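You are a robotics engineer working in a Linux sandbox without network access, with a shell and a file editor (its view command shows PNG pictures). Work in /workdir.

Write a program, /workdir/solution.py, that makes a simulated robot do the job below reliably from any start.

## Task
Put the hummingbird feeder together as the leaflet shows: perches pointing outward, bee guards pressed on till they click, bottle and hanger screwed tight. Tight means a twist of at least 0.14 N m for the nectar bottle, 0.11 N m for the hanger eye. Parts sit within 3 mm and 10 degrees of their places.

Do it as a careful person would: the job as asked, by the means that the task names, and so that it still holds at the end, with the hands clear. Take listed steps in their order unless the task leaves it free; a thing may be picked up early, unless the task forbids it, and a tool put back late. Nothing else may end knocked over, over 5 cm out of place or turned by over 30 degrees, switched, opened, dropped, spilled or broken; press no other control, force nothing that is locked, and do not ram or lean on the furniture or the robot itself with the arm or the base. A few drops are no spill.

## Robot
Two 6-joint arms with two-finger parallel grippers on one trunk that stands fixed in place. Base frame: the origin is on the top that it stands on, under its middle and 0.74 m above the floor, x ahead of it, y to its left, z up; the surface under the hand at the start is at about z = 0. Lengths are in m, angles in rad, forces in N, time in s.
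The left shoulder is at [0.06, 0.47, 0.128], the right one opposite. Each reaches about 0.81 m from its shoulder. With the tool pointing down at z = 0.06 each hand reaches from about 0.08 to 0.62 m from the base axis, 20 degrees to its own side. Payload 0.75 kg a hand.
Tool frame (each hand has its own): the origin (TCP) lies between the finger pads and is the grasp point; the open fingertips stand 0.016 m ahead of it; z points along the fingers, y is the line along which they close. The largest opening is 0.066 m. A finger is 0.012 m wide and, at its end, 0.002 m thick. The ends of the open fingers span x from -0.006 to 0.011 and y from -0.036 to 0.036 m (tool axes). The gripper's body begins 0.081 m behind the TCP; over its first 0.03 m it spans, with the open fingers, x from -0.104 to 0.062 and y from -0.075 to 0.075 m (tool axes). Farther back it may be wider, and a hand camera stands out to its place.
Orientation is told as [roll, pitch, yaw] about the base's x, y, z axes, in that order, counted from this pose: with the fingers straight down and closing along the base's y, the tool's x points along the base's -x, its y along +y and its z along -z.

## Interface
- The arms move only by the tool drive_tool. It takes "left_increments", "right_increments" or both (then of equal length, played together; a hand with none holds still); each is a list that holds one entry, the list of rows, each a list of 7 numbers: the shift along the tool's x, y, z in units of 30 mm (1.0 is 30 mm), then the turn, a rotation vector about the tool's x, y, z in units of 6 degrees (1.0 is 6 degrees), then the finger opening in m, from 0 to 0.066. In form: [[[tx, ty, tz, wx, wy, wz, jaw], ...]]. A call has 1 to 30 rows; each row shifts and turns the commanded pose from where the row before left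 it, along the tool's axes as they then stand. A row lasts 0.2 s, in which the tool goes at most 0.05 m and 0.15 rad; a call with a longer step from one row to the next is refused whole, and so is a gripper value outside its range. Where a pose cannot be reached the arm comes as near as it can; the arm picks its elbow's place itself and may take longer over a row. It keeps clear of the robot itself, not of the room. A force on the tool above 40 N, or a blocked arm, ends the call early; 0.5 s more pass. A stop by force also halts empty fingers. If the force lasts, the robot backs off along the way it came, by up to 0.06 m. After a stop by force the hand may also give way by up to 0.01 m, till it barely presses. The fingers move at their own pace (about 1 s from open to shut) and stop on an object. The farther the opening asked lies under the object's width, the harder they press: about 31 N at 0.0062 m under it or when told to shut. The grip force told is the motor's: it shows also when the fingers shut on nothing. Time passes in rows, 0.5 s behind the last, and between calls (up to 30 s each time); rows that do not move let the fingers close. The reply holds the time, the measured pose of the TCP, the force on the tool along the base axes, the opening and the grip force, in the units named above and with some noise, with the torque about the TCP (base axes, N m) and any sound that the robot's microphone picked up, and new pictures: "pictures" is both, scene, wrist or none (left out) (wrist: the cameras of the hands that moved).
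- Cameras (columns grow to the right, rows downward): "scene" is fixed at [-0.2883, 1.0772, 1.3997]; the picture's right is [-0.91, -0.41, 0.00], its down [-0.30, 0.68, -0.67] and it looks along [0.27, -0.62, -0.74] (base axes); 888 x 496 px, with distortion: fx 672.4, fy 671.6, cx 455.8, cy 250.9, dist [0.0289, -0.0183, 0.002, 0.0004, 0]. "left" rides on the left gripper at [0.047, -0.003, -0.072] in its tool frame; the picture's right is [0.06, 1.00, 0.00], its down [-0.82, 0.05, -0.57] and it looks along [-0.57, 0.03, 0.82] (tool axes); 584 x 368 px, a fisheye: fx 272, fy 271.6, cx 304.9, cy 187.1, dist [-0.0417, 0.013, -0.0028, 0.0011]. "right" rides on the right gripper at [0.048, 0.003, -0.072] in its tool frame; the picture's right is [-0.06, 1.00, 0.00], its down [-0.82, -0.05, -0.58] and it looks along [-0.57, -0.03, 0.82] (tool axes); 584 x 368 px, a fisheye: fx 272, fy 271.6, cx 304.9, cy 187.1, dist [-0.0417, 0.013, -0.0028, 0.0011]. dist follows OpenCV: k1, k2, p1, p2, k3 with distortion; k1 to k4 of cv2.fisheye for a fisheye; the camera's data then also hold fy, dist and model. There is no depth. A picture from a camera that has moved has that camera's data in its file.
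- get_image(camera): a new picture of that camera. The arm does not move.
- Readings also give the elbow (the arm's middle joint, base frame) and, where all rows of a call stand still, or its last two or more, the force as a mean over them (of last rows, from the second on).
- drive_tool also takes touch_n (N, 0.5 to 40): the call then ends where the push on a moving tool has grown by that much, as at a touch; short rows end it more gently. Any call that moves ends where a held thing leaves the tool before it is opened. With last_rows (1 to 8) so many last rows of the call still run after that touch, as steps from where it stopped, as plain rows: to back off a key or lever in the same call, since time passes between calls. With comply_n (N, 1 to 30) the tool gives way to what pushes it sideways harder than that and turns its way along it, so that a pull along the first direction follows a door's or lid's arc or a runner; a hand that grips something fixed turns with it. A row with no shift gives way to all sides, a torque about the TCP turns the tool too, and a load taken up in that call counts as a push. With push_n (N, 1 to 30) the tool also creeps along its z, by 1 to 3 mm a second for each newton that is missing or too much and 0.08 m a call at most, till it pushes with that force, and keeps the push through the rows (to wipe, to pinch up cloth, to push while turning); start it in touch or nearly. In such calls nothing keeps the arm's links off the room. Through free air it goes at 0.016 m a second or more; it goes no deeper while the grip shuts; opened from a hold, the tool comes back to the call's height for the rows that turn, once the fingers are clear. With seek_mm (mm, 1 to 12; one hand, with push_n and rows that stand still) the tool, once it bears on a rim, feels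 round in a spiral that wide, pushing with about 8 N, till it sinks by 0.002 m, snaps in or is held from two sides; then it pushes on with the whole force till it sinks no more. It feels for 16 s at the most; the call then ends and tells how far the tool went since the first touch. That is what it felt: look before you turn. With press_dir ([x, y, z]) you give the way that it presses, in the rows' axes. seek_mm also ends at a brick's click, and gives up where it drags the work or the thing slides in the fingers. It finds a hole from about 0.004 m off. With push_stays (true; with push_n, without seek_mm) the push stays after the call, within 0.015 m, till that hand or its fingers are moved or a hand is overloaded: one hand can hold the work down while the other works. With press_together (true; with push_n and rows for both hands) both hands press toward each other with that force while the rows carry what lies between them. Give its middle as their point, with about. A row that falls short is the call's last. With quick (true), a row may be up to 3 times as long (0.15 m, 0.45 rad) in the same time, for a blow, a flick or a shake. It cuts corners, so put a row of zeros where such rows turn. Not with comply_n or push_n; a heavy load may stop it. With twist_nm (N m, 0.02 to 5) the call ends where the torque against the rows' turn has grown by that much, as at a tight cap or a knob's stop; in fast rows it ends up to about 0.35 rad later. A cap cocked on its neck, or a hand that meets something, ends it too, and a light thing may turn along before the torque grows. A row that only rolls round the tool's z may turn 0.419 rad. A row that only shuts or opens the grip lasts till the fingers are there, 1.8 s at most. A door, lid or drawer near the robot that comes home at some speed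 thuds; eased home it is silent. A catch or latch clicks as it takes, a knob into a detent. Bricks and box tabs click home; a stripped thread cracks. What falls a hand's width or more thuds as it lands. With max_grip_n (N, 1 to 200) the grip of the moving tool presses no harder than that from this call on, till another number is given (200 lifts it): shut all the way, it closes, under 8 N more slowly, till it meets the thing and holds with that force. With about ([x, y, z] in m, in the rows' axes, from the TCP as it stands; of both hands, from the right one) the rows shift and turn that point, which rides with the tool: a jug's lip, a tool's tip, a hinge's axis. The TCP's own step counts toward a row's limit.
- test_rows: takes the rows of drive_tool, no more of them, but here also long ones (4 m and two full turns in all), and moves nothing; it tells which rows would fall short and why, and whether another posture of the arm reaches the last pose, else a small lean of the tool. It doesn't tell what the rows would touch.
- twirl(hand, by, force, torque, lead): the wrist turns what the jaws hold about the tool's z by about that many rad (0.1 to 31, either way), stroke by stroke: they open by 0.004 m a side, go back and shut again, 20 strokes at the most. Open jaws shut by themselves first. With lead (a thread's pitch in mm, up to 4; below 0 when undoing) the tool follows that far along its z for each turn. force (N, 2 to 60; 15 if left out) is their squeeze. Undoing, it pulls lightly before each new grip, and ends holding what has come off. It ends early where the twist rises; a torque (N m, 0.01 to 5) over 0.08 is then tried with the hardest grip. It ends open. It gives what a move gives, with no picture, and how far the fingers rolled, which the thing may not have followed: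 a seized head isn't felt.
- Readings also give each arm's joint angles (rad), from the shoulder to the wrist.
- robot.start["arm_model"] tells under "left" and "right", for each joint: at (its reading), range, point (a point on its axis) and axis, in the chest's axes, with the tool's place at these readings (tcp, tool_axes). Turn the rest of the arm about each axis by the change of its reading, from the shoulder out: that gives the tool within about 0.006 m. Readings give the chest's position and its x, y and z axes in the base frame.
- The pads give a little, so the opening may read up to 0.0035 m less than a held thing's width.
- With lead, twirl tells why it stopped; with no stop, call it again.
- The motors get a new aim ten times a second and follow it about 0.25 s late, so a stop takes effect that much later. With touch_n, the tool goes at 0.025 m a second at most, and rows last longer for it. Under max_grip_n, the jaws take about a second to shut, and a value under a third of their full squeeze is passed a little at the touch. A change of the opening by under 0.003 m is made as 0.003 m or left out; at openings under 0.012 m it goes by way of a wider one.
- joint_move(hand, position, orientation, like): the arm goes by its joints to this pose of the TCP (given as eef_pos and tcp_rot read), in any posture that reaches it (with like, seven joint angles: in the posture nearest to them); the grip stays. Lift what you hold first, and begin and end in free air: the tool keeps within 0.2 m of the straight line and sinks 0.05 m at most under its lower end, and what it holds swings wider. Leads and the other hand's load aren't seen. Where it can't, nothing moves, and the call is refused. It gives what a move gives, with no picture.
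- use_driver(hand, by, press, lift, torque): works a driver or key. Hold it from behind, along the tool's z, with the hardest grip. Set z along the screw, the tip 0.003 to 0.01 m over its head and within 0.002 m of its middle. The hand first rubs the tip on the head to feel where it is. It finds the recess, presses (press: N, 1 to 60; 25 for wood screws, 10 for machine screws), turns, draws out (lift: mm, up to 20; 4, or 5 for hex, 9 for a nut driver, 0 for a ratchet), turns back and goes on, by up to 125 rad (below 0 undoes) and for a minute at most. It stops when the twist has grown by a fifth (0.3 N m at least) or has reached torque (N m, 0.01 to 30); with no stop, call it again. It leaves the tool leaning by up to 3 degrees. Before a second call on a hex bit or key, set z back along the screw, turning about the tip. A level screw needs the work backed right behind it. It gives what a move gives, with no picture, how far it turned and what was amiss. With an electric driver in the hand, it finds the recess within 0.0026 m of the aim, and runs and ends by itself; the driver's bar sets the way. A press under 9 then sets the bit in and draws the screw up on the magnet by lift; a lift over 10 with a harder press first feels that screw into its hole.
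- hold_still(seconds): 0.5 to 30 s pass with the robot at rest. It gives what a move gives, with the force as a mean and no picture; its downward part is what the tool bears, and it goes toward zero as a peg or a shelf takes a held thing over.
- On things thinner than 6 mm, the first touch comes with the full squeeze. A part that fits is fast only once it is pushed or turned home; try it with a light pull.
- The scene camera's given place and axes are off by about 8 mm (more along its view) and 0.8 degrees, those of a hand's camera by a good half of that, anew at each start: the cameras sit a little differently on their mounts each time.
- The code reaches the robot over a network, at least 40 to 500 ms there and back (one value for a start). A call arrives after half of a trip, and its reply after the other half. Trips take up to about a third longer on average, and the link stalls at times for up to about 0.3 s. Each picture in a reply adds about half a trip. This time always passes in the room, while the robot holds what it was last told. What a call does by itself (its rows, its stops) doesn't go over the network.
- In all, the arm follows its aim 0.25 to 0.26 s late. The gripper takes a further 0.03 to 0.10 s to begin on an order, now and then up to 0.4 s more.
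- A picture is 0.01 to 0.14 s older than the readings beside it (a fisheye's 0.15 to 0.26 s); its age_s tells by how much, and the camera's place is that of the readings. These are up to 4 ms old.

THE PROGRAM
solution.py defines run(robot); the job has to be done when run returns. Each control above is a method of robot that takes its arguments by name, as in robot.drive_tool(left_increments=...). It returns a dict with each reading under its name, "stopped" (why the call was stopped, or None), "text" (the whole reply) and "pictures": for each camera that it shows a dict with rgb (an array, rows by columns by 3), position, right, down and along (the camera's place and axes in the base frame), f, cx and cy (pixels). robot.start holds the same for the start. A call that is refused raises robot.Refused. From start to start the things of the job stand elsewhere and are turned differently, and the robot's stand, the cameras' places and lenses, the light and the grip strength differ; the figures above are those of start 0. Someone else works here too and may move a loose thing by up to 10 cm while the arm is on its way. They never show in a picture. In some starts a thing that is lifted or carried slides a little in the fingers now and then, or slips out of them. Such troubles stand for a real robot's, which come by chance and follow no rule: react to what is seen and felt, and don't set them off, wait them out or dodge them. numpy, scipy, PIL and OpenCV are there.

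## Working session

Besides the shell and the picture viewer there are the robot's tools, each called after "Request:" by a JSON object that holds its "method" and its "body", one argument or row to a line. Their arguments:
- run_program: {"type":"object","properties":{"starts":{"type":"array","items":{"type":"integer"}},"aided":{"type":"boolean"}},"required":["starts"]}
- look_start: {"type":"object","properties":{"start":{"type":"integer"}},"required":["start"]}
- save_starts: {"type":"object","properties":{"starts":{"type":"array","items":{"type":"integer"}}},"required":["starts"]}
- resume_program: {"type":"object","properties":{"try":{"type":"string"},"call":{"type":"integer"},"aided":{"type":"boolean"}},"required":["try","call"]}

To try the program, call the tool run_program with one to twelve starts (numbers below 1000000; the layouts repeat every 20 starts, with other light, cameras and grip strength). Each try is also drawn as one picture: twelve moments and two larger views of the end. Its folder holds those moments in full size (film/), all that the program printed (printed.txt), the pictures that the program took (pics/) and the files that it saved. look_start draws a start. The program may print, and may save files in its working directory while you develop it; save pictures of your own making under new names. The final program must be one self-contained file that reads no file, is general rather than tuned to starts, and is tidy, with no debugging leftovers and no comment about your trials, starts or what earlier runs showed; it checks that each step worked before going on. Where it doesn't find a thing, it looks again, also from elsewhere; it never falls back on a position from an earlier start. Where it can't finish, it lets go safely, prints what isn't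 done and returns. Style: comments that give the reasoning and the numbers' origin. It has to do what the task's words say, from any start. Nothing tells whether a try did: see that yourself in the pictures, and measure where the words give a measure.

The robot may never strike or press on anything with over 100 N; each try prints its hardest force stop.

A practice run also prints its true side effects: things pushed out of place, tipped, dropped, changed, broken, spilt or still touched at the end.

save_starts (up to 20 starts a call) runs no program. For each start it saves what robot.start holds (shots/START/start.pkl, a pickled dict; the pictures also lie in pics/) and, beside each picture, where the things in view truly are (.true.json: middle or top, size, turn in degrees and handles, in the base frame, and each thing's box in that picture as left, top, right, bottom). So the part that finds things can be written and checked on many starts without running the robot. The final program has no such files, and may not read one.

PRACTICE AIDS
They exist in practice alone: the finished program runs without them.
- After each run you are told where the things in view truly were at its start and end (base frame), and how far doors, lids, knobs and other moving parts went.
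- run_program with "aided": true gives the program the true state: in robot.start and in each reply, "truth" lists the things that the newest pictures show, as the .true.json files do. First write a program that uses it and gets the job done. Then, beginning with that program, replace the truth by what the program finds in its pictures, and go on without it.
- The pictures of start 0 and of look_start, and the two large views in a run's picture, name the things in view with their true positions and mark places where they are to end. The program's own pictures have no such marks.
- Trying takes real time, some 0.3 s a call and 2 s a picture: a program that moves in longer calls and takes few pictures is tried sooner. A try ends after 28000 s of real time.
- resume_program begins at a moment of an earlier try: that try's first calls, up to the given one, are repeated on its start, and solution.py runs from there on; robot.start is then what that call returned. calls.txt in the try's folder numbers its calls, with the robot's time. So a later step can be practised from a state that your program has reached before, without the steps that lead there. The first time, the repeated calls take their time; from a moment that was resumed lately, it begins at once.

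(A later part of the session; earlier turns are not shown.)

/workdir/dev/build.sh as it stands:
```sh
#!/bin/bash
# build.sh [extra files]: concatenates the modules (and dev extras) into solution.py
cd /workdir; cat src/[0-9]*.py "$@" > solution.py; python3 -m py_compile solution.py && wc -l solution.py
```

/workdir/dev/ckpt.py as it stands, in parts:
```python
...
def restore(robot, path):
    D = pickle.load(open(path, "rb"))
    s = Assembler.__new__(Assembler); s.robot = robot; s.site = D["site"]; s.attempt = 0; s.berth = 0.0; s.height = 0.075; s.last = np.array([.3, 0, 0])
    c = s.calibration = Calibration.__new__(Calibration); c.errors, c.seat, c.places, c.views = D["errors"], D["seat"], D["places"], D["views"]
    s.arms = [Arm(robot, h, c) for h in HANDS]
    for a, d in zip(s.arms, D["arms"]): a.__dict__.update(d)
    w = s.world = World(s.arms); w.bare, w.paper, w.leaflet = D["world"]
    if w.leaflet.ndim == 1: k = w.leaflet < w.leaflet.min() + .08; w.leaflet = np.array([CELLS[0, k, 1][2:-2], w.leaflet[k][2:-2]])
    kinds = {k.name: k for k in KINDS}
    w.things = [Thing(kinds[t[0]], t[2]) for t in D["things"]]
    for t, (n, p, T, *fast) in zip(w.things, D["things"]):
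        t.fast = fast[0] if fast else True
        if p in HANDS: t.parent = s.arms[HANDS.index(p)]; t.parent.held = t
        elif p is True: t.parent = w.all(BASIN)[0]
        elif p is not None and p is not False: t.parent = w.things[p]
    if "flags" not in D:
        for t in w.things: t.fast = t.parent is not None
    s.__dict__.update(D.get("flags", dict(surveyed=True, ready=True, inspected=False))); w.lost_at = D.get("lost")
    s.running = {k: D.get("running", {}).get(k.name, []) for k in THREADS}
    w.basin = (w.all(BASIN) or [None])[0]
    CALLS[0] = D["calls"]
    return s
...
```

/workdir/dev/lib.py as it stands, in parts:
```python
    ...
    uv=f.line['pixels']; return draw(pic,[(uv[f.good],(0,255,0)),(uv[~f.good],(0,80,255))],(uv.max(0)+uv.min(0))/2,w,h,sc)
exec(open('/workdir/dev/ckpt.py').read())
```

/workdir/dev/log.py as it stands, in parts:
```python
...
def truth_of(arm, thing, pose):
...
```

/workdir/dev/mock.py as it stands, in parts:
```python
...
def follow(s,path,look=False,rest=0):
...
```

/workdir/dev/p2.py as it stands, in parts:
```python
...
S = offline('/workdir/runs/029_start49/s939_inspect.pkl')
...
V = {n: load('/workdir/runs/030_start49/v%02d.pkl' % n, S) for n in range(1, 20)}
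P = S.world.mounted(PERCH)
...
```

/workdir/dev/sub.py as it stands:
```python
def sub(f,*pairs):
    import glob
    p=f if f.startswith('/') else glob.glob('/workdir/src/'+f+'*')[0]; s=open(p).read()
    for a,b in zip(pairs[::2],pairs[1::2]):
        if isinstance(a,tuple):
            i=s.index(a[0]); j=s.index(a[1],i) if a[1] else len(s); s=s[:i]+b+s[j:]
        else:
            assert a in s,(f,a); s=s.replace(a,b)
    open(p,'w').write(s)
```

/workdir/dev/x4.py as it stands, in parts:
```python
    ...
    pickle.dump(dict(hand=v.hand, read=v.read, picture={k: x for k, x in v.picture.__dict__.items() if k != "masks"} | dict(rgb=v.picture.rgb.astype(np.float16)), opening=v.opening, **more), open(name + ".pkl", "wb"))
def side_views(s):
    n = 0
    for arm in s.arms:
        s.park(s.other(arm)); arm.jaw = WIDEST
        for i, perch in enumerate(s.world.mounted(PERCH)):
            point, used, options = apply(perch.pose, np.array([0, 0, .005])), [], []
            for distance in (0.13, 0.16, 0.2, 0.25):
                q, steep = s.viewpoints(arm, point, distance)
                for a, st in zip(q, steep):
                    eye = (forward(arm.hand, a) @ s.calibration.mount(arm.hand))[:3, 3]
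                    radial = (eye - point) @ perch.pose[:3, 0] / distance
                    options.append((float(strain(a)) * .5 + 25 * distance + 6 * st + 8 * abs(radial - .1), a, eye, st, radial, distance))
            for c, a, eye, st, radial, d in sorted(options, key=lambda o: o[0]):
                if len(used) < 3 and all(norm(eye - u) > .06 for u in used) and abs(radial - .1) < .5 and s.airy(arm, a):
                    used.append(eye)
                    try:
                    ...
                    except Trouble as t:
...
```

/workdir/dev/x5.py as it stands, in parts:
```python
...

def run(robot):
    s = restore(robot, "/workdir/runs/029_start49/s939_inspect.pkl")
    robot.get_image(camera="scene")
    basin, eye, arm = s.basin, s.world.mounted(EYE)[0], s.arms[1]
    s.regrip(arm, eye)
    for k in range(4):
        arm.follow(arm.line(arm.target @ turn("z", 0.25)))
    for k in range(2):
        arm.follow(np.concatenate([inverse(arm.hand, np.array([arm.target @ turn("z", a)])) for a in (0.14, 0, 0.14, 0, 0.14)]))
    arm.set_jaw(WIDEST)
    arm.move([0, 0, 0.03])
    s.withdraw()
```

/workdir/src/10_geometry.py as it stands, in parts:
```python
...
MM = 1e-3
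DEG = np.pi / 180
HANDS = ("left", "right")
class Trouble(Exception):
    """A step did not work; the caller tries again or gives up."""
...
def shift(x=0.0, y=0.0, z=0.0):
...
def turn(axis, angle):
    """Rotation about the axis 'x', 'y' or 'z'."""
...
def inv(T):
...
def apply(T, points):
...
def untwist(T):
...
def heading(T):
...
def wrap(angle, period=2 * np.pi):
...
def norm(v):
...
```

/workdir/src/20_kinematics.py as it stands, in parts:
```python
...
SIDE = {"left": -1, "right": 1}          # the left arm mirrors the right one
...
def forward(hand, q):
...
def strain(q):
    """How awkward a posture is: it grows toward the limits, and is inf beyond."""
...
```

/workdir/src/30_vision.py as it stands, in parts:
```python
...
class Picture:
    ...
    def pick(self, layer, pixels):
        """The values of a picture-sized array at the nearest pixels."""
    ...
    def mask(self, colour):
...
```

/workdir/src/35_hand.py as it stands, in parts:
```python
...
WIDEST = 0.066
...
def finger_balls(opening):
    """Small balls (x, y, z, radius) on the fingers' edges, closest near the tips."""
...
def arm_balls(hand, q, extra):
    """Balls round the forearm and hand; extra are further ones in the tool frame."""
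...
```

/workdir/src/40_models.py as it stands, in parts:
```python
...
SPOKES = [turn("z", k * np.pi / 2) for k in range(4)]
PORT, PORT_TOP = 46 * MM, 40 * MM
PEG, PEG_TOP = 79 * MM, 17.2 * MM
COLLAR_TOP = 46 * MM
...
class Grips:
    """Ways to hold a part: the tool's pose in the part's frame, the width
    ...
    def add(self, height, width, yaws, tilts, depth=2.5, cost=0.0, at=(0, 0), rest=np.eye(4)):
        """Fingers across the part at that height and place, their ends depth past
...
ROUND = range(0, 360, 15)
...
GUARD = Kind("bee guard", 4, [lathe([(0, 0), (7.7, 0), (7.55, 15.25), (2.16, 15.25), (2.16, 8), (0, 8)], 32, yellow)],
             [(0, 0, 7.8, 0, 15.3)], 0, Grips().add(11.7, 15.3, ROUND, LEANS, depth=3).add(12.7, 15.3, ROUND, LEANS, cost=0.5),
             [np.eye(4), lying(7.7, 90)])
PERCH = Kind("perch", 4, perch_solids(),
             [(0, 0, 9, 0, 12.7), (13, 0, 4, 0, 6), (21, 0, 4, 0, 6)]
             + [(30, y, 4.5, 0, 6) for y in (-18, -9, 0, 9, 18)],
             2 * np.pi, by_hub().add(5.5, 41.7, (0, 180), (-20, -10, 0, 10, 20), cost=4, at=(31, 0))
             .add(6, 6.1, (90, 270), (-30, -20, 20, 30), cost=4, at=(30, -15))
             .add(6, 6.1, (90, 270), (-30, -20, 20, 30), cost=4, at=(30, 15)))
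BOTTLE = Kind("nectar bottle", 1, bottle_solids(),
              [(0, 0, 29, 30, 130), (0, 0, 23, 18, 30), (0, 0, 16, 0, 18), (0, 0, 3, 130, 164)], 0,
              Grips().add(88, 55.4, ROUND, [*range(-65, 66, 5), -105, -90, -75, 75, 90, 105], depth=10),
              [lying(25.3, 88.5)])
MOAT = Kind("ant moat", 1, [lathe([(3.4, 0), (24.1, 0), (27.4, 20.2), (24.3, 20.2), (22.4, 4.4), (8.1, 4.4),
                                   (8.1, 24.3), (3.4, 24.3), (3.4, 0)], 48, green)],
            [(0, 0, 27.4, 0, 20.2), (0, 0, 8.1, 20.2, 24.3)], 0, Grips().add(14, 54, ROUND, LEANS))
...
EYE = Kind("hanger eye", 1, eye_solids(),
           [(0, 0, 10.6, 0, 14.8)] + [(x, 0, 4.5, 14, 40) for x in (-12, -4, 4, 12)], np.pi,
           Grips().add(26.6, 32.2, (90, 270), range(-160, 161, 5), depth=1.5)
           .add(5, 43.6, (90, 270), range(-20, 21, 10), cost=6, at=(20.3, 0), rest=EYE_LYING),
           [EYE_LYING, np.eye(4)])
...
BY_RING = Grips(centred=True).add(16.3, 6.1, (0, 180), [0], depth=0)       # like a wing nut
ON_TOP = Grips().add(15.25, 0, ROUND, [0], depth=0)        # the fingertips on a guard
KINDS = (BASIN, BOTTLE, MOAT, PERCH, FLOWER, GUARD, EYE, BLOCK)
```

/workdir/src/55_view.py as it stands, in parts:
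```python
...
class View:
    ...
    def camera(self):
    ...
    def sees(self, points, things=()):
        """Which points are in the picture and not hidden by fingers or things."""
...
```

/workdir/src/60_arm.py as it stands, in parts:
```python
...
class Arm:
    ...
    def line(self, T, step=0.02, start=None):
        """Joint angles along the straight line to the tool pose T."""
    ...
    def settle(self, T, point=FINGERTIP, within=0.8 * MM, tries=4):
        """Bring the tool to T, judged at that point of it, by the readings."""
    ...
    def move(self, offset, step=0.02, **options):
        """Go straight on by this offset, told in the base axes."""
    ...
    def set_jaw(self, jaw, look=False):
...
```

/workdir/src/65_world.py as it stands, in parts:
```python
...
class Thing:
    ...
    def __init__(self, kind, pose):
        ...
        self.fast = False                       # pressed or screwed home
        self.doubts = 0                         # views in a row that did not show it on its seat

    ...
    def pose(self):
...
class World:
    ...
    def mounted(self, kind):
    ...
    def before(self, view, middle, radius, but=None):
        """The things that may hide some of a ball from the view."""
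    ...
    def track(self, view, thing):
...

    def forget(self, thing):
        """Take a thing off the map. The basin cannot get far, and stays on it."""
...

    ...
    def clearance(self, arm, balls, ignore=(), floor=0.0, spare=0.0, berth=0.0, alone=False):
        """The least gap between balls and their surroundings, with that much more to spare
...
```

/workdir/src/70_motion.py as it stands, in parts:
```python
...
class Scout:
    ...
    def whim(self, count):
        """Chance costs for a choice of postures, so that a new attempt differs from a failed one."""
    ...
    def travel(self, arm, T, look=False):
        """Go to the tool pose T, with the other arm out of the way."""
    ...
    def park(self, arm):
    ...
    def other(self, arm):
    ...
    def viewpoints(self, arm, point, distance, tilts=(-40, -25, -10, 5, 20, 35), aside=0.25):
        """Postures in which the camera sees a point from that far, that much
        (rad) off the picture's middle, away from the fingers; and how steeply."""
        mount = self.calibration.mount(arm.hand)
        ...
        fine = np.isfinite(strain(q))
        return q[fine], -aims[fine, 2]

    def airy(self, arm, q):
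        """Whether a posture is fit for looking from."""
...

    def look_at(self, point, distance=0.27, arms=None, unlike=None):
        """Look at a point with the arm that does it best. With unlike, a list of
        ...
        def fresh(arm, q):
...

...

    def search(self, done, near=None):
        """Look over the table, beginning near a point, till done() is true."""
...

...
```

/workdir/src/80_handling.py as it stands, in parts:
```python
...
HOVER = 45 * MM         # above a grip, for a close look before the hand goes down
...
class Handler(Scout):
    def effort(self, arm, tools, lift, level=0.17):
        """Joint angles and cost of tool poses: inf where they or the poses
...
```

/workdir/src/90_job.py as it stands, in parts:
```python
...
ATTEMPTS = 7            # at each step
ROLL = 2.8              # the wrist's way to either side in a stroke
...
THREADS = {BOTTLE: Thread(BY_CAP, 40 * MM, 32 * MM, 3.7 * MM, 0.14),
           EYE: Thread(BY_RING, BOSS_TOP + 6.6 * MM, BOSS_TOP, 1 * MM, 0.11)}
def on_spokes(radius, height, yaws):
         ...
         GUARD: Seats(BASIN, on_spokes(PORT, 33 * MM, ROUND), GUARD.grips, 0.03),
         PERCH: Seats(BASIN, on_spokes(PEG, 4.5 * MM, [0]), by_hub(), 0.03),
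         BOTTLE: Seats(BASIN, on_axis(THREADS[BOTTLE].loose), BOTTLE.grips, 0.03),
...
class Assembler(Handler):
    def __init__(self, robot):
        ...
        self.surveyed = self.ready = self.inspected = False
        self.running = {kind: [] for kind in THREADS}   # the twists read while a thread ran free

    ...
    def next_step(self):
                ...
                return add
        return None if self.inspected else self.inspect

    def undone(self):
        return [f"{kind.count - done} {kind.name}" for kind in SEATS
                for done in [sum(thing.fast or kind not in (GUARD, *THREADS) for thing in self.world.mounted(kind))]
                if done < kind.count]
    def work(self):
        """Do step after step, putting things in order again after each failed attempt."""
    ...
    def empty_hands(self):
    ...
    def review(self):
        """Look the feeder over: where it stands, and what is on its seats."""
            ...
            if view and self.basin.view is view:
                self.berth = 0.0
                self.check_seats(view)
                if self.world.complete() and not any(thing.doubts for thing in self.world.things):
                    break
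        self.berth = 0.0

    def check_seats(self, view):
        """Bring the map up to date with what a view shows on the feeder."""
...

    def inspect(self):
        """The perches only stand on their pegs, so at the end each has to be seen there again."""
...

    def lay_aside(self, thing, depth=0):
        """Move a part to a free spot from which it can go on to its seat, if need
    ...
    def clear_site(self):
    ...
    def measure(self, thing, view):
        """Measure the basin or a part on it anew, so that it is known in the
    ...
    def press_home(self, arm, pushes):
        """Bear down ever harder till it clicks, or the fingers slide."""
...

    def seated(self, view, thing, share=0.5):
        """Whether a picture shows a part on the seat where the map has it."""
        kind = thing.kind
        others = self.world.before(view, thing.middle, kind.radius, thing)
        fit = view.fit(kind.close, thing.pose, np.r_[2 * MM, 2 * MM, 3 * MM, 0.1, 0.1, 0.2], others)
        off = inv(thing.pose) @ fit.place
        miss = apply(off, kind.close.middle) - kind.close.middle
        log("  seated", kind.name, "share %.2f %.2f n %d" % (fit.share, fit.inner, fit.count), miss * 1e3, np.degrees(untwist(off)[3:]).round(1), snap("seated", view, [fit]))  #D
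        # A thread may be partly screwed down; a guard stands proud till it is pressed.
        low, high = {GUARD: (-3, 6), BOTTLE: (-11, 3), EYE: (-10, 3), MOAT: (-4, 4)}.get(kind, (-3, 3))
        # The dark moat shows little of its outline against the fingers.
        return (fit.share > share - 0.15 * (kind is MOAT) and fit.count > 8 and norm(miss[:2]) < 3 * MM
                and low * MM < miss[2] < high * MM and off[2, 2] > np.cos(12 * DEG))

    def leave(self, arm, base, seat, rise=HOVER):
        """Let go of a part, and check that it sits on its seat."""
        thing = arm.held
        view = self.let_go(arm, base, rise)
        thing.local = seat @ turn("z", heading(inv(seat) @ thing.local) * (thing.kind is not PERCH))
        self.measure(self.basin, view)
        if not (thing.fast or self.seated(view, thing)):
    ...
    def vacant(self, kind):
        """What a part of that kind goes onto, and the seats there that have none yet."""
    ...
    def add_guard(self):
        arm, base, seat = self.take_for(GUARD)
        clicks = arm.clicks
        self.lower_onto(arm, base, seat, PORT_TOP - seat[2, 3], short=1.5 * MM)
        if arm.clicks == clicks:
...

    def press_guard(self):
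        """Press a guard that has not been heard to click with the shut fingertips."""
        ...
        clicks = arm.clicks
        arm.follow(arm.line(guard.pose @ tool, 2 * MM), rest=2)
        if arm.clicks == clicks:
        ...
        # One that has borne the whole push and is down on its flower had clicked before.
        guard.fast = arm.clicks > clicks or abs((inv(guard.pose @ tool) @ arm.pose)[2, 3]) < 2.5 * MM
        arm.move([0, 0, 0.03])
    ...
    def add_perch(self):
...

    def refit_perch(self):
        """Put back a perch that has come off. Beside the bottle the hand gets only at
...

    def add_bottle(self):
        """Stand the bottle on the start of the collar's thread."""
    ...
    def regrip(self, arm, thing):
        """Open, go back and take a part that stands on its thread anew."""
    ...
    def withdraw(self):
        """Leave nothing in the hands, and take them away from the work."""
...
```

```bash
cd /workdir
python3 - <<'EOF'
exec(open('/workdir/dev/sub.py').read())
sub('40', '''ON_TOP = Grips().add(15.25, 0, ROUND, [0], depth=0)        # the fingertips on a guard
''', '''ON_GUARD = Grips().add(15.25, 0, ROUND, [0], depth=0)       # shut fingertips on its top
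ON_HUB = Grips().add(12.5, 0, ROUND, range(-20, 21, 10), depth=0, at=(-3, 0))
# A perch hangs on its peg with some play, and droops the more, the higher it is wedged.
HANGING = [shift(7 * MM, 0, rise * MM) @ turn("y", droop * DEG) @ shift(-7 * MM)
           for rise, droop in ((0, 7), (3, 15), (7, 28))]
''')
sub('65', '''    def forget(self, thing):''', '''    def follow_spin(self, view):
        """The round basin shows little of how far a twist has spun it; the perches do."""
        def redness(pose):
            points = np.concatenate([apply(pose @ spoke @ shift(PEG, 0, TAB_TOP) @ HANGING[0], PERCH.cloud[::4])
                                     for spoke in SPOKES])
            pixels = view.pixels(points[view.sees(points, [self.basin] + self.mounted(BOTTLE))])
            return sum(sign * view.picture.pick(view.picture.mask(colour), pixels).sum()
                       for colour, sign in ((red, 1), (wood, -2)))

        self.basin.local = max((self.basin.local @ turn("z", yaw * DEG) for yaw in range(-45, 45)), key=redness)

    def forget(self, thing):''')
sub('40', "PEG, PEG_TOP = 79 * MM, 17.2 * MM", "PEG, TAB_TOP, PEG_TOP = 79 * MM, 4.5 * MM, 17.2 * MM")
sub('70', ('    def look_at(self', '    def search('), '''    def look_at(self, point, distance=0.27, arms=None, dislike=lambda aims: 6 * (1 + aims[:, 2])):
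        """Look at a point with the arm that does it best. dislike gives a cost
        for each line of sight; as a rule, the steepest is the best."""
        options = []
        for arm in arms or self.arms:
            for farther in (0, 0.06, 0.12):
                q, aims = self.viewpoints(arm, point, distance + farther)
                cost = strain(q) + dislike(aims) + 25 * farther + 0.4 * norm(q - arm.goal) + self.whim(len(q))
                options += zip(cost, itertools.repeat(arm), q)
        for cost, arm, q in sorted(options, key=lambda option: option[0]):
            if np.isfinite(cost) and self.airy(arm, q):
                self.park(self.other(arm))
                arm.jaw = arm.jaw if arm.held else WIDEST
                return self.travel(arm, forward(arm.hand, q), look=True)
        return None

''',
'''off the picture's middle, away from the fingers; and how steeply."""''', '''off the picture's middle, away from the fingers; and their lines of sight."""''',
"return q[fine], -aims[fine, 2]", "return q[fine], aims[fine]")
sub('90', "on_spokes(PEG, 4.5 * MM, [0])", "on_spokes(PEG, TAB_TOP, [0])",
'''                self.berth = 0.0
                self.check_seats(view)
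''', '''                self.berth = 0.0
                if self.world.mounted(BOTTLE):
                    self.world.follow_spin(view)
                self.check_seats(view)
''',
('    def inspect(self):', '    def lay_aside('), '''    def droop_of(self, perch):
        """How far a mounted perch hangs down, as seen from its side; nan if it is not seen."""
        def dislike(aims):
            along = np.abs(aims @ perch.pose[:3, 0] + 0.1)
            return (np.where((along < 0.55) & (aims[:, 2] > -0.9), 8 * along - 6 * aims[:, 2], np.inf)
                    + sum(6 * (aims @ aim > 0.93) for aim in tried))

        tried = []
        while perch in self.world.things and len(tried) < 3:
            view = self.look_at(perch.middle, 0.16, dislike=dislike)
            if view is None:
                break
            tried.append((perch.middle - view.camera[:3, 3]) / norm(perch.middle - view.camera[:3, 3]))
            self.measure(self.basin, view)
            fit = self.seated(view, perch, 0.65)
            if fit:
                return np.arcsin(-fit.place[2, 0])
            self.check_seats(view)
        return np.nan

    def inspect(self):
        """The perches only hang on their pegs, and a jolt can throw one off or wedge it
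        too high. One that is down droops by 7 degrees; the task allows 10."""
        self.review()
        for perch in self.world.mounted(PERCH):
            droop = self.droop_of(perch)
            log("  droop %.1f" % np.degrees(droop), "az %.0f" % np.degrees(heading(perch.pose)))  #D
            perch.wedged = droop > 9 * DEG
        self.inspected = True

''',
('    def seated(self', '    def leave('), '''    def seated(self, view, thing, share=0.5):
        """The fit of a part on the seat where the map has it, if a picture shows it there."""
        kind = thing.kind
        others = self.world.before(view, thing.middle, kind.radius, thing)
        # A thread may be partly screwed down; a guard stands proud till it is pressed.
        low, high = {GUARD: (-3, 6), BOTTLE: (-11, 3), EYE: (-10, 3), MOAT: (-4, 4), PERCH: (-4, 4)}.get(kind, (-3, 3))
        play = 5 * MM if kind is PERCH else 3 * MM
        for guess in thing.pose @ HANGING if kind is PERCH else [thing.pose]:
            fit = view.fit(kind.close, guess, np.r_[2 * MM, 2 * MM, 3 * MM, 0.1, 0.1, 0.2], others,
                           reaches=(9, 6, 4, 2.5, 2)[kind is not PERCH:])
            off = inv(guess) @ fit.place
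            miss = apply(off, kind.close.middle) - kind.close.middle
            log("  seated", kind.name, "share %.2f %.2f n %d" % (fit.share, fit.inner, fit.count), miss * 1e3, np.degrees(untwist(off)[3:]).round(1), snap("seated", view, [fit]))  #D
            # The dark moat shows little of its outline against the fingers.
            if (fit.share > share - 0.15 * (kind is MOAT) and fit.count > 8 and norm(miss[:2]) < play
                    and low * MM < miss[2] < high * MM and off[2, 2] > np.cos(12 * DEG)):
                return fit
        return None

''',
('    def press_guard(self):', '        clicks = arm.clicks\n        arm.follow(arm.line(guard.pose'), '''    def poise_over(self, thing, grips):
        """Hold the shut fingertips of the arm that does it best just over a mounted
        part. Returns the arm, and the tool's pose with them on the part."""
        options = []
        for arm in self.arms:
            q, cost = self.effort(arm, shift(z=5 * MM) @ thing.pose @ grips.tool, HOVER)
            cost += 0.2 * norm(q - arm.goal) + self.whim(len(q))
            options += [(cost[k], arm, grips.tool[k]) for k in np.nonzero(np.isfinite(cost))[0]
                        if self.world.clearance(arm, arm_balls(arm.hand, q[k], finger_balls(8 * MM)), alone=True) > 0]
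        if not options:
            raise Trouble(f"no way to press the {thing.kind.name}")
        _, arm, grip = min(options, key=lambda option: option[0])
        self.park(self.other(arm))
        arm.jaw = 0.04
        self.measure(self.basin, self.travel(arm, shift(z=0.03) @ thing.pose @ grip, look=True))
        arm.set_jaw(5 * MM)
        arm.settle(shift(z=9 * MM) @ thing.pose @ grip)
        return arm, thing.pose @ grip

    def press_guard(self):
        """Press a guard that has not been heard to click."""
        guard = next(thing for thing in self.world.mounted(GUARD) if not thing.fast)
        arm, tool = self.poise_over(guard, ON_GUARD)
''',
"arm.follow(arm.line(guard.pose @ tool, 2 * MM), rest=2)", "arm.follow(arm.line(tool, 2 * MM), rest=2)",
"abs((inv(guard.pose @ tool) @ arm.pose)[2, 3])", "abs((inv(tool) @ arm.pose)[2, 3])",
('    def refit_perch(self):', '    def add_bottle('), '''    def face_outward(self, seat, within):
        """Beside the bottle a hand gets only at a peg that faces away from the mast,
        best at 0.4 rad. If it is not within so much of that, turn the feeder by its eye."""
        basin, arm = self.basin, self.arms[1]
        angle = (heading(basin.pose @ seat) - 0.4) % (2 * np.pi)
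        if abs(wrap(angle)) < within:
            return
        self.site = basin.levelled
        with contextlib.suppress(Trouble):
            self.clear_site()
        self.empty_hands()
        self.regrip(arm, self.world.mounted(EYE)[0])
        # Clockwise, so that nothing is loosened.
        angle = min(angle, ROLL - SIDE[arm.hand] * arm.goal[5])
        for _ in range(3):
            arm.follow(arm.line(arm.target @ turn("z", angle / 3)))
        basin.local = basin.levelled @ turn("z", -angle)
        arm.set_jaw(WIDEST)
        self.review()

    def refit_perch(self):
        """Put back a perch that has come off the finished feeder."""
        self.inspected = False
        self.face_outward(self.vacant(PERCH)[1][0], 0.9)
        if len(self.world.mounted(PERCH)) < PERCH.count:
            self.add_perch()

    def press_perch(self):
        """Press a wedged perch down by the inner side of its hub, which frees the wedge."""
        perch = next(thing for thing in self.world.mounted(PERCH) if thing.wedged)
        self.presses += 1
        self.face_outward(perch.local, 1.9)
        arm, tool = self.poise_over(perch, ON_HUB)
        arm.follow(arm.line(tool, 2 * MM), rest=2)
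        self.press_home(arm, (4,))
        arm.move([0, 0, 0.03], 6 * MM)
        perch.wedged = self.inspected = False

''',
'''        return None if self.inspected else self.inspect
''', '''        if any(perch.wedged for perch in self.world.mounted(PERCH)) and self.presses < ATTEMPTS:
            return self.press_perch
        return None if self.inspected else self.inspect
''',
'''        self.running = {kind''', '''        self.presses = 0                                # on wedged perches
        self.running = {kind''',
'''[sum(thing.fast or kind not in (GUARD, *THREADS) for thing in self.world.mounted(kind))]''',
'''[sum(thing.fast if kind in (GUARD, *THREADS) else not thing.wedged
                                 for thing in self.world.mounted(kind))]''')
sub('65', '''        self.doubts = 0 ''', '''        self.wedged = False                     # a perch, too high on its peg
        self.doubts = 0 ''')
sub('/workdir/dev/ckpt.py', "s.berth = 0.0;", "s.berth = 0.0; s.presses = 0;")
EOF
cat > dev/p4.py <<'EOF'
__name__='x'
exec(open('/workdir/dev/p2.py').read())
log = lambda *a, **k: None
snap = lambda *a, **k: None
b0 = S.basin.local.copy()
print("map yaw", np.degrees(heading(b0)))
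for n, v in V.items():
    p = P[v.d['perch']]; out = []
    for dyaw in (0, 2, -2, 4):
        S.basin.local = b0 @ turn("z", dyaw * DEG)
        try: m = S.measure(S.basin, v)
        except Trouble as t: m = str(t)
        f = S.seated(v, p, 0.65)
        out.append("%s y%+.1f %s" % (m, np.degrees(heading(inv(b0) @ S.basin.local)), "%.2f droop %4.1f" % (f.share, np.degrees(np.arcsin(-f.place[2, 0]))) if f else "   ---------   "))
    S.basin.local = b0 @ turn("z", 25 * DEG); S.basin.range = np.inf; S.world.track(v, S.basin); t = time.time(); S.world.follow_spin(v)
    print(n, v.d['perch'], " | ".join(out), " spin %.1f" % np.degrees(heading(inv(b0) @ S.basin.local)), "%.1fs" % (time.time() - t))
EOF
python3 dev/p4.py
```

```text
map yaw -76.32165676208496
1 0 True y+0.1 0.79 droop  6.6 | True y+0.3 0.78 droop  6.6 | True y-0.4 0.78 droop  6.5 | True y+0.4 0.80 droop  6.6  spin 0.0 0.3s
2 0 True y-0.2 0.80 droop  5.7 | True y-0.2 0.81 droop  5.9 | True y-0.1 0.81 droop  5.9 | True y-0.1 0.78 droop  6.1  spin 0.9 0.3s
3 0 True y-0.1 0.82 droop  6.9 | True y-0.0 0.82 droop  7.0 | True y-0.3 0.84 droop  6.8 | True y+0.1 0.82 droop  7.0  spin -0.4 0.3s
4 1 True y+0.0 0.90 droop  7.2 | True y+0.1 0.90 droop  7.2 | True y-0.0 0.89 droop  7.2 | True y+0.2 0.92 droop  7.2  spin -0.9 0.3s
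5 1 True y-0.2 0.86 droop  7.3 | True y-0.3 0.86 droop  7.3 | True y-0.3 0.86 droop  7.4 | True y-0.2 0.86 droop  7.3  spin -0.3 0.3s
6 2 True y-0.4 0.80 droop 11.0 | True y+0.0 0.80 droop 10.9 | True y-0.4 0.80 droop 11.0 | the basin is not where it was y+4.0 0.80 droop 10.4  spin -1.0 0.3s
7 2 True y+0.1 0.81 droop 11.1 | True y+0.2 0.81 droop 11.1 | True y-0.1 0.80 droop 11.2 | True y+0.2 0.80 droop 11.1  spin 0.2 0.3s
8 2 True y+0.1    ---------    | True y+0.1    ---------    | True y+0.1    ---------    | True y+0.2    ---------     spin 0.2 0.2s
9 3 True y+0.1 0.88 droop  7.4 | True y+0.1 0.88 droop  7.4 | True y+0.1 0.88 droop  7.3 | True y+0.2 0.88 droop  7.4  spin -1.0 0.3s
10 3 True y+0.0 0.97 droop  7.3 | True y+0.4 0.97 droop  7.4 | True y-0.0 0.97 droop  7.3 | True y+0.4 0.97 droop  7.3  spin 0.1 0.3s
11 0 True y+0.0 0.89 droop  7.0 | the basin is not where it was y+2.0 0.90 droop  6.6 | True y+0.1 0.91 droop  7.0 | the basin is not where it was y+4.0 0.87 droop  5.9  spin 0.0 0.3s
12 0 True y-0.1 0.93 droop  7.6 | True y+0.4 0.92 droop  7.6 | True y-0.2 0.93 droop  7.5 | True y+0.4 0.92 droop  7.6  spin 0.8 0.3s
13 0 True y-0.0 0.85 droop  6.2 | True y+3.1 0.85 droop  5.7 | True y+0.1 0.86 droop  6.2 | True y+3.7    ---------     spin 0.6 0.3s
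14 1 True y+0.4 0.85 droop  7.5 | True y+0.4 0.85 droop  7.5 | True y+0.2 0.85 droop  7.5 | True y+0.3 0.85 droop  7.5  spin -3.0 0.3s
15 1 True y-0.2 0.69 droop  6.2 | True y-0.1 0.69 droop  6.2 | True y-0.2 0.69 droop  6.2 | True y+2.7 0.68 droop  7.4  spin 0.2 0.2s
16 1 True y+0.0 0.91 droop  6.5 | True y+0.1 0.90 droop  6.5 | True y-0.1 0.90 droop  6.5 | True y+0.1 0.90 droop  6.5  spin 0.1 0.3s
17 3 True y+0.5 0.89 droop  6.9 | True y+0.5 0.90 droop  7.0 | True y+0.4 0.90 droop  6.9 | True y+0.6 0.89 droop  7.0  spin 1.4 0.3s
18 3 True y-0.0 0.85 droop  7.2 | True y+0.0 0.87 droop  7.2 | True y-0.1 0.85 droop  7.2 | True y+0.1 0.85 droop  7.2  spin 0.1 0.3s
19 3 True y+0.4 0.95 droop  6.7 | True y+0.3 0.93 droop  6.7 | True y+0.3 0.95 droop  6.7 | True y+0.4 0.95 droop  6.7  spin 0.4 0.3s
```

```bash
cd /workdir && python3 - <<'EOF'
exec(open('/workdir/dev/sub.py').read())
sub('90', ('    def droop_of(self', '    def lay_aside('), '''    def check_perch(self, perch):
        """Look at a mounted perch from its side. One that is down on its peg
        droops by 7 degrees, which is seen to within 1; the task allows 10."""
        def dislike(aims):
            along = np.abs(aims @ perch.pose[:3, 0] + 0.1)
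            return (np.where((along < 0.55) & (aims[:, 2] > -0.9), 8 * along - 6 * aims[:, 2], np.inf)
                    + sum(6 * (aims @ aim > 0.93 * norm(aim)) for aim in tried))

        tried = []
        while perch in self.world.things and len(tried) < 3:
            view = self.look_at(perch.middle, 0.16, dislike=dislike)
            fit = view and self.seated(view, perch, 0.65)
            if fit or view is None:
                perch.wedged = bool(fit) and -fit.place[2, 0] > np.sin(9 * DEG)
                log("  droop", fit and np.degrees(np.arcsin(-fit.place[2, 0])).round(1), "az %.0f" % np.degrees(heading(perch.pose)), view and truth_of(self.arms[HANDS.index(view.hand)], perch, perch.pose))  #D
                return
            tried.append(perch.middle - view.camera[:3, 3])
            self.review()
        self.world.forget(perch)

    def inspect(self):
        """The perches only hang on their pegs: a jolt can throw one off, or wedge it too high."""
        self.review()
        for perch in self.world.mounted(PERCH):
            self.check_perch(perch)
        self.inspected = True

''')
s = open('dev/x4.py').read()
s = s[:s.index("def side_views")] + '''
def run(robot):
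    s = restore(robot, "/workdir/runs/029_start49/s939_inspect.pkl")
    robot.get_image(camera="scene")
    s.inspected = False
    try:
        s.work()
    except Exception as trouble:
        print("Giving up:", trouble)
    s.withdraw()
    print(s.undone())
'''
open('dev/x5.py', 'w').write(s)
EOF
dev/build.sh dev/log.py dev/ckpt.py dev/x5.py; python3 dev/check.py
```

```text
2485 solution.py
unused local side joint_axes
unused local points __init__
unused local ring flower_solids
unused local to_camera covers
unused local reach locate
unused local way before
unused local spot calibrate
unused local attempt calibrate
unused local covered check_seats
unused local taken vacant
unused local kinds restore
unused local n restore
unused local T restore
unused globals ['keep', 'offline', 'run', 'time']
unknown attrs ['BORDER_REPLICATE', 'CC_STAT_WIDTH', 'GaussianBlur', 'INTER_CUBIC', 'LINE_AA', 'MORPH_OPEN', 'Refused', '__dict__', 'arm', 'as_euler', 'as_matrix', 'as_rotvec', 'at', 'choice', 'circle', 'connectedComponentsWithStats', 'default_rng', 'dilate', 'fillConvexPoly', 'findall', 'format_exc', 'from_euler', 'from_matrix', 'from_rotvec', 'get_image', 'getcwd', 'grip', 'imwrite', 'islice', 'lift', 'makedirs', 'morphologyEx', 'namedtuple', 'pitch', 'poses', 'product', 'remap', 'suppress', 'svd', 'test_rows', 'tight', 'warpAffine']
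unused methods []
```

Request:
{"method": "resume_program", "body": {
  "try": "029_start49",
  "call": 951,
  "aided": true
}}

```text
start 49: the program ran to its end; ended at 2216 s after 49 calls; force stops 0; side effects: none; picture: runs/032_start49/film.png
truly, at the start (base frame, m): feeder basin middle [0.423, 0.013, 0.023], turned -81.0 degrees; feeder flower middle [0.201, -0.015, 0.005], turned 73.0 degrees; feeder perch middle [0.081, 0.303, 0.007], turned -164.0 degrees; feeder flower middle [0.479, 0.203, 0.005], turned -123.0 degrees; feeder perch middle [0.327, 0.184, 0.007], turned -51.0 degrees; feeder flower middle [0.233, 0.195, 0.005], turned 155.0 degrees; feeder perch middle [0.278, 0.067, 0.007], turned -91.0 degrees; feeder flower middle [0.438, 0.353, 0.005], turned 143.0 degrees; feeder perch middle [0.329, 0.467, 0.007], turned -131.0 degrees; ant moat middle [0.176, -0.118, 0.012], turned 166.0 degrees; bee guard middle [0.167, -0.297, 0.008], turned 58.0 degrees; bee guard middle [0.209, -0.186, 0.008], turned 149.0 degrees; bee guard middle [0.192, 0.147, 0.008], turned -130.0 degrees; bee guard middle [0.269, -0.025, 0.008], turned 12.0 degrees; nectar bottle middle [0.431, -0.152, 0.028], turned 164.0 degrees; hanger eye middle [0.507, -0.289, 0.007], turned -24.0 degrees
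truly, at the end (base frame, m): feeder basin middle [0.2, -0.006, 0.023], turned -166.0 degrees; feeder flower middle [0.211, -0.05, 0.033], turned 53.0 degrees; feeder perch middle [0.111, -0.029, 0.011], turned -166.0 degrees; feeder flower middle [0.155, -0.017, 0.033], turned 165.0 degrees; feeder perch middle [0.289, 0.017, 0.011], turned 14.0 degrees; feeder flower middle [0.188, 0.039, 0.033], turned 54.0 degrees; feeder perch middle [0.223, -0.095, 0.011], turned -76.0 degrees; feeder flower middle [0.244, 0.006, 0.033], turned 65.0 degrees; feeder perch middle [0.177, 0.083, 0.011], turned 104.0 degrees; ant moat middle [0.199, -0.006, 0.174], turned 158.0 degrees; bee guard middle [0.155, -0.017, 0.041], turned 69.0 degrees; bee guard middle [0.211, -0.05, 0.041], turned 127.0 degrees; bee guard middle [0.189, 0.039, 0.041], turned -163.0 degrees; bee guard middle [0.245, 0.006, 0.041], turned -8.0 degrees; nectar bottle middle [0.2, -0.006, 0.114], turned -54.0 degrees; hanger eye middle [0.2, -0.006, 0.208], turned 15.0 degrees
[]
```

```bash
cd /workdir; grep -v JUMP runs/032_start49/log.txt | sed 's/p([^)]* 11 y[^)]* t7)//g' | cut -c1-160
```

```text
STEP inspect 2078.1
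     c940 joint 2079.4 [191.  94. 109.] b(200 -6 23 y-166 t0)    p(177 84 13 y104 t11)
     c941 drive 2086.0 [191.  49. 201.] b(200 -6 23 y-166 t0)    p(177 84 13 y104 t11)
review left True [198.451  -5.524   0.504] 1
  seated perch share 0.90 0.88 n 57 [-0.43   0.357 -0.262] [-0.3  0.2  0.4] 2
  seated perch share 0.91 0.77 n 50 [-0.412  0.542 -0.291] [-0.7  1.2  0.1] 3
     c942 joint 2087.6 [191.  50. 201.] b(200 -6 23 y-166 t0)    p(177 84 13 y104 t11)
     c943 drive 2090.4 [287.  58.  78.] b(200 -6 23 y-166 t0)    p(177 84 13 y104 t11)
  seated perch share 0.87 0.76 n 94 [-0.103  0.412 -0.235] [-0.4  0.1  0.4] 4
  droop 7.3 az 13 TRUE d [1. 2. 0.] tilt 7/0
     c944 joint 2091.4 [287.  58.  78.] b(200 -6 23 y-166 t0)    p(177 84 13 y104 t11)
     c945 drive 2095.1 [268. 500. 237.] b(200 -6 23 y-166 t0)    p(177 84 13 y104 t11)
     c946 joint 2096.0 [ 270. -499.  242.] b(200 -6 23 y-166 t0)    p(177 84 13 y104 t11)
     c947 drive 2102.6 [323. -99.  89.] b(200 -6 23 y-166 t0)    p(177 84 13 y104 t11)
     c948 drive 2103.5 [323. -99.  89.] b(200 -6 23 y-166 t0)    p(177 84 13 y104 t11)
  seated perch share 0.82 0.69 n 55 [ 1.409 -0.131 -1.423] [2.5 0.2 0.4] 5
  droop 7.2 az -77 TRUE d [ 4.  0. -0.] tilt 7/0
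     c949 joint 2104.5 [324. -98.  93.] b(200 -6 23 y-166 t0)    p(177 84 13 y104 t11)
     c950 drive 2110.4 [ 268. -500.  241.] b(200 -6 23 y-166 t0)    p(177 84 13 y104 t11)
     c951 joint 2111.3 [269. 500. 238.] b(200 -6 23 y-166 t0)    p(177 84 13 y104 t11)
     c952 drive 2117.5 [283. 118.  98.] b(200 -6 23 y-166 t0)    p(177 84 13 y104 t11)
  seated perch share 0.83 0.77 n 58 [0.33  0.693 1.664] [-2.2  4.   0.2] 6
  droop 11.1 az 103 TRUE d [-0. -0.  2.] tilt 11/0
     c953 joint 2118.5 [283. 118.  98.] b(200 -6 23 y-166 t0)    p(177 84 13 y104 t11)
     c954 drive 2123.8 [269. 502. 240.] b(200 -6 23 y-166 t0)    p(177 84 13 y104 t11)
     c955 joint 2124.7 [ 268. -500.  241.] b(200 -6 23 y-166 t0)    p(177 84 13 y104 t11)
     c956 drive 2129.6 [ 134. -134.   88.] b(200 -6 23 y-166 t0)    p(177 84 13 y104 t11)
  seated perch share 0.94 0.70 n 62 [-2.006  1.006 -0.848] [ 1.6 -0.   0.8] 7
  droop 6.8 az -167 TRUE d [ 2. -1. -0.] tilt 7/0
SAVED s956_inspect 2129.6
STEP press_perch 2129.6
     c957 joint 2130.8 [ 135. -133.   89.] b(200 -6 23 y-166 t0)    p(177 84 13 y104 t11)
     c958 drive 2134.7 [ 269. -499.  237.] b(200 -6 23 y-166 t0)    p(177 84 13 y104 t11)
     c959 joint 2135.8 [269. 501. 241.] b(200 -6 23 y-166 t0)    p(177 84 13 y104 t11)
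     c960 drive 2142.4 [177.  72. 136.] b(200 -6 23 y-166 t0)    p(177 84 13 y104 t11)
     c961 drive 2144.7 [176.  71.  62.] b(200 -6 23 y-166 t0)    p(177 84 13 y104 t11)
  see basin share 0.79 0.46 n 106 tries 1 z -0.9 tilt [-5. -7.] d [ 0.3  1.3 -1.4] 8
     c962 drive 2146.5 [178.  72.  62.] b(200 -6 23 y-166 t0)    p(177 84 13 y104 t11)
     c963 drive 2148.9 [176.  72.  40.] b(200 -6 23 y-166 t0)    p(177 84 13 y104 t11)
     c964 drive 2151.4 [176.  73.  42.] b(200 -6 23 y-166 t0)    p(177 84 13 y104 t11)
     c965 drive 2153.9 [176.  74.  41.] b(200 -6 23 y-166 t0)    p(177 84 13 y104 t11)
     c966 drive 2155.9 [176.  73.  35.] b(200 -6 23 y-166 t0)    p(178 83 12 y104 t0)
     c967 drive 2157.3 [176.  74.  34.] b(200 -6 23 y-166 t0)    p(178 83 12 y104 t0)
  press 4 [-0.36  -0.235  2.444] [-0.6, 2.7, 13.3]
     c968 drive 2158.8 [175.  73.  34.] b(200 -6 23 y-166 t0)    p(178 83 12 y104 t0)
     c969 drive 2160.6 [175.  75.  61.] b(200 -6 23 y-166 t0)    p(177 83 11 y104 t5)
SAVED s969_press_perch 2160.6
STEP inspect 2160.6
     c970 joint 2161.6 [174.  74.  61.] b(200 -6 23 y-166 t0)    p(177 83 11 y104 t5)
     c971 drive 2167.7 [255.  62. 182.] b(200 -6 23 y-166 t0)    p(177 83 11 y104 t5)
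review left True [199.202  -4.707   0.598] 9
  seated perch share 0.74 0.94 n 56 [-0.86   1.107  0.748] [-0.4 -0.8  0.8] 10
     c972 joint 2169.2 [255.  62. 183.] b(200 -6 23 y-166 t0)    p(177 83 11 y104 t5)
     c973 drive 2172.5 [287.  57.  81.] b(200 -6 23 y-166 t0)    p(177 83 11 y104 t5)
  seated perch share 0.85 0.74 n 91 [-0.381 -0.105 -0.178] [-0.2  0.3  0.7] 11
  droop 7.2 az 13 TRUE d [ 0.  1. -0.] tilt 7/0
     c974 joint 2173.5 [286.  58.  80.] b(200 -6 23 y-166 t0)    p(177 83 11 y104 t5)
     c975 drive 2177.2 [268. 502. 240.] b(200 -6 23 y-166 t0)    p(177 83 11 y104 t5)
     c976 joint 2178.1 [ 269. -499.  238.] b(200 -6 23 y-166 t0)    p(177 83 11 y104 t5)
     c977 drive 2184.7 [322. -95.  90.] b(200 -6 23 y-166 t0)    p(177 83 11 y104 t5)
  seated perch share 0.84 0.66 n 57 [ 1.927 -0.615 -1.09 ] [2.2 0.3 0.7] 12
  droop 7.3 az -77 TRUE d [ 3. -1. -0.] tilt 7/0
     c978 joint 2185.7 [322. -95.  91.] b(200 -6 23 y-166 t0)    p(177 83 11 y104 t5)
     c979 drive 2191.6 [ 267. -498.  240.] b(200 -6 23 y-166 t0)    p(177 83 11 y104 t5)
     c980 joint 2192.5 [268. 500. 240.] b(200 -6 23 y-166 t0)    p(177 83 11 y104 t5)
     c981 drive 2198.7 [285. 119.  97.] b(200 -6 23 y-166 t0)    p(177 83 11 y104 t5)
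  seated perch share 0.83 0.78 n 59 [-1.248  0.892  0.412] [-1.7 -2.1  0.6] 13
  droop 5.0 az 103 TRUE d [-2. -2. -0.] tilt 5/0
     c982 joint 2199.8 [285. 119.  97.] b(200 -6 23 y-166 t0)    p(177 83 11 y104 t5)
     c983 drive 2205.2 [268. 500. 238.] b(200 -6 23 y-166 t0)    p(177 83 11 y104 t5)
     c984 joint 2206.1 [ 268. -499.  239.] b(200 -6 23 y-166 t0)    p(177 83 11 y104 t5)
     c985 drive 2211.0 [ 133. -133.   87.] b(200 -6 23 y-166 t0)    p(177 83 11 y104 t5)
  seated perch share 0.93 0.65 n 64 [-0.693  1.725 -0.853] [ 1.5 -0.2  1.2] 14
  droop 6.8 az -167 TRUE d [ 1. -4. -0.] tilt 7/0
SAVED s985_inspect 2211.0
     c986 joint 2212.0 [ 133. -131.   87.] b(200 -6 23 y-166 t0)    p(177 83 11 y104 t5)
     c987 drive 2215.9 [ 269. -497.  239.] b(200 -6 23 y-166 t0)    p(177 83 11 y104 t5)
```

```bash
cd /workdir && python3 - <<'EOF'
s = open('dev/x4.py').read()
s = s[:s.index("def side_views")] + '''
ON_HUB = Grips().add(12.5, 0, ROUND, range(-20, 21, 10), depth=0, at=(0, 2))
def run(robot):
    s = restore(robot, "/workdir/runs/029_start49/s939_inspect.pkl")
    robot.get_image(camera="scene")
    P = s.world.mounted(PERCH)
    P[2].wedged = P[3].wedged = True
    try:
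        s.work()
    except Exception as trouble:
        print("Giving up:", trouble)
    s.withdraw()
    print(s.undone())
'''
open('dev/x5.py', 'w').write(s)
EOF
dev/build.sh dev/log.py dev/ckpt.py dev/x5.py
```

```text
2487 solution.py
```

Request:
{"method": "resume_program", "body": {
  "try": "029_start49",
  "call": 951,
  "aided": true
}}

```text
start 49: the program ran to its end; ended at 2325 s after 97 calls; force stops 0; side effects: none; picture: runs/033_start49/film.png
truly, at the start (base frame, m): feeder basin middle [0.423, 0.013, 0.023], turned -81.0 degrees; feeder flower middle [0.201, -0.015, 0.005], turned 73.0 degrees; feeder perch middle [0.081, 0.303, 0.007], turned -164.0 degrees; feeder flower middle [0.479, 0.203, 0.005], turned -123.0 degrees; feeder perch middle [0.327, 0.184, 0.007], turned -51.0 degrees; feeder flower middle [0.233, 0.195, 0.005], turned 155.0 degrees; feeder perch middle [0.278, 0.067, 0.007], turned -91.0 degrees; feeder flower middle [0.438, 0.353, 0.005], turned 143.0 degrees; feeder perch middle [0.329, 0.467, 0.007], turned -131.0 degrees; ant moat middle [0.176, -0.118, 0.012], turned 166.0 degrees; bee guard middle [0.167, -0.297, 0.008], turned 58.0 degrees; bee guard middle [0.209, -0.186, 0.008], turned 149.0 degrees; bee guard middle [0.192, 0.147, 0.008], turned -130.0 degrees; bee guard middle [0.269, -0.025, 0.008], turned 12.0 degrees; nectar bottle middle [0.431, -0.152, 0.028], turned 164.0 degrees; hanger eye middle [0.507, -0.289, 0.007], turned -24.0 degrees
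truly, at the end (base frame, m): feeder basin middle [0.193, -0.01, 0.023], turned -154.0 degrees; feeder flower middle [0.213, -0.051, 0.033], turned 65.0 degrees; feeder perch middle [0.111, -0.051, 0.011], turned -153.0 degrees; feeder flower middle [0.151, -0.031, 0.033], turned 177.0 degrees; feeder perch middle [0.276, 0.031, 0.011], turned 27.0 degrees; feeder flower middle [0.172, 0.031, 0.033], turned 66.0 degrees; feeder perch middle [0.234, -0.092, 0.011], turned -64.0 degrees; feeder flower middle [0.234, 0.01, 0.033], turned 77.0 degrees; feeder perch middle [0.152, 0.072, 0.011], turned 116.0 degrees; ant moat middle [0.192, -0.011, 0.174], turned 170.0 degrees; bee guard middle [0.152, -0.031, 0.041], turned 81.0 degrees; bee guard middle [0.214, -0.051, 0.041], turned 139.0 degrees; bee guard middle [0.173, 0.031, 0.041], turned -151.0 degrees; bee guard middle [0.234, 0.01, 0.041], turned 4.0 degrees; nectar bottle middle [0.193, -0.01, 0.114], turned -42.0 degrees; hanger eye middle [0.193, -0.01, 0.208], turned 27.0 degrees
[]
```

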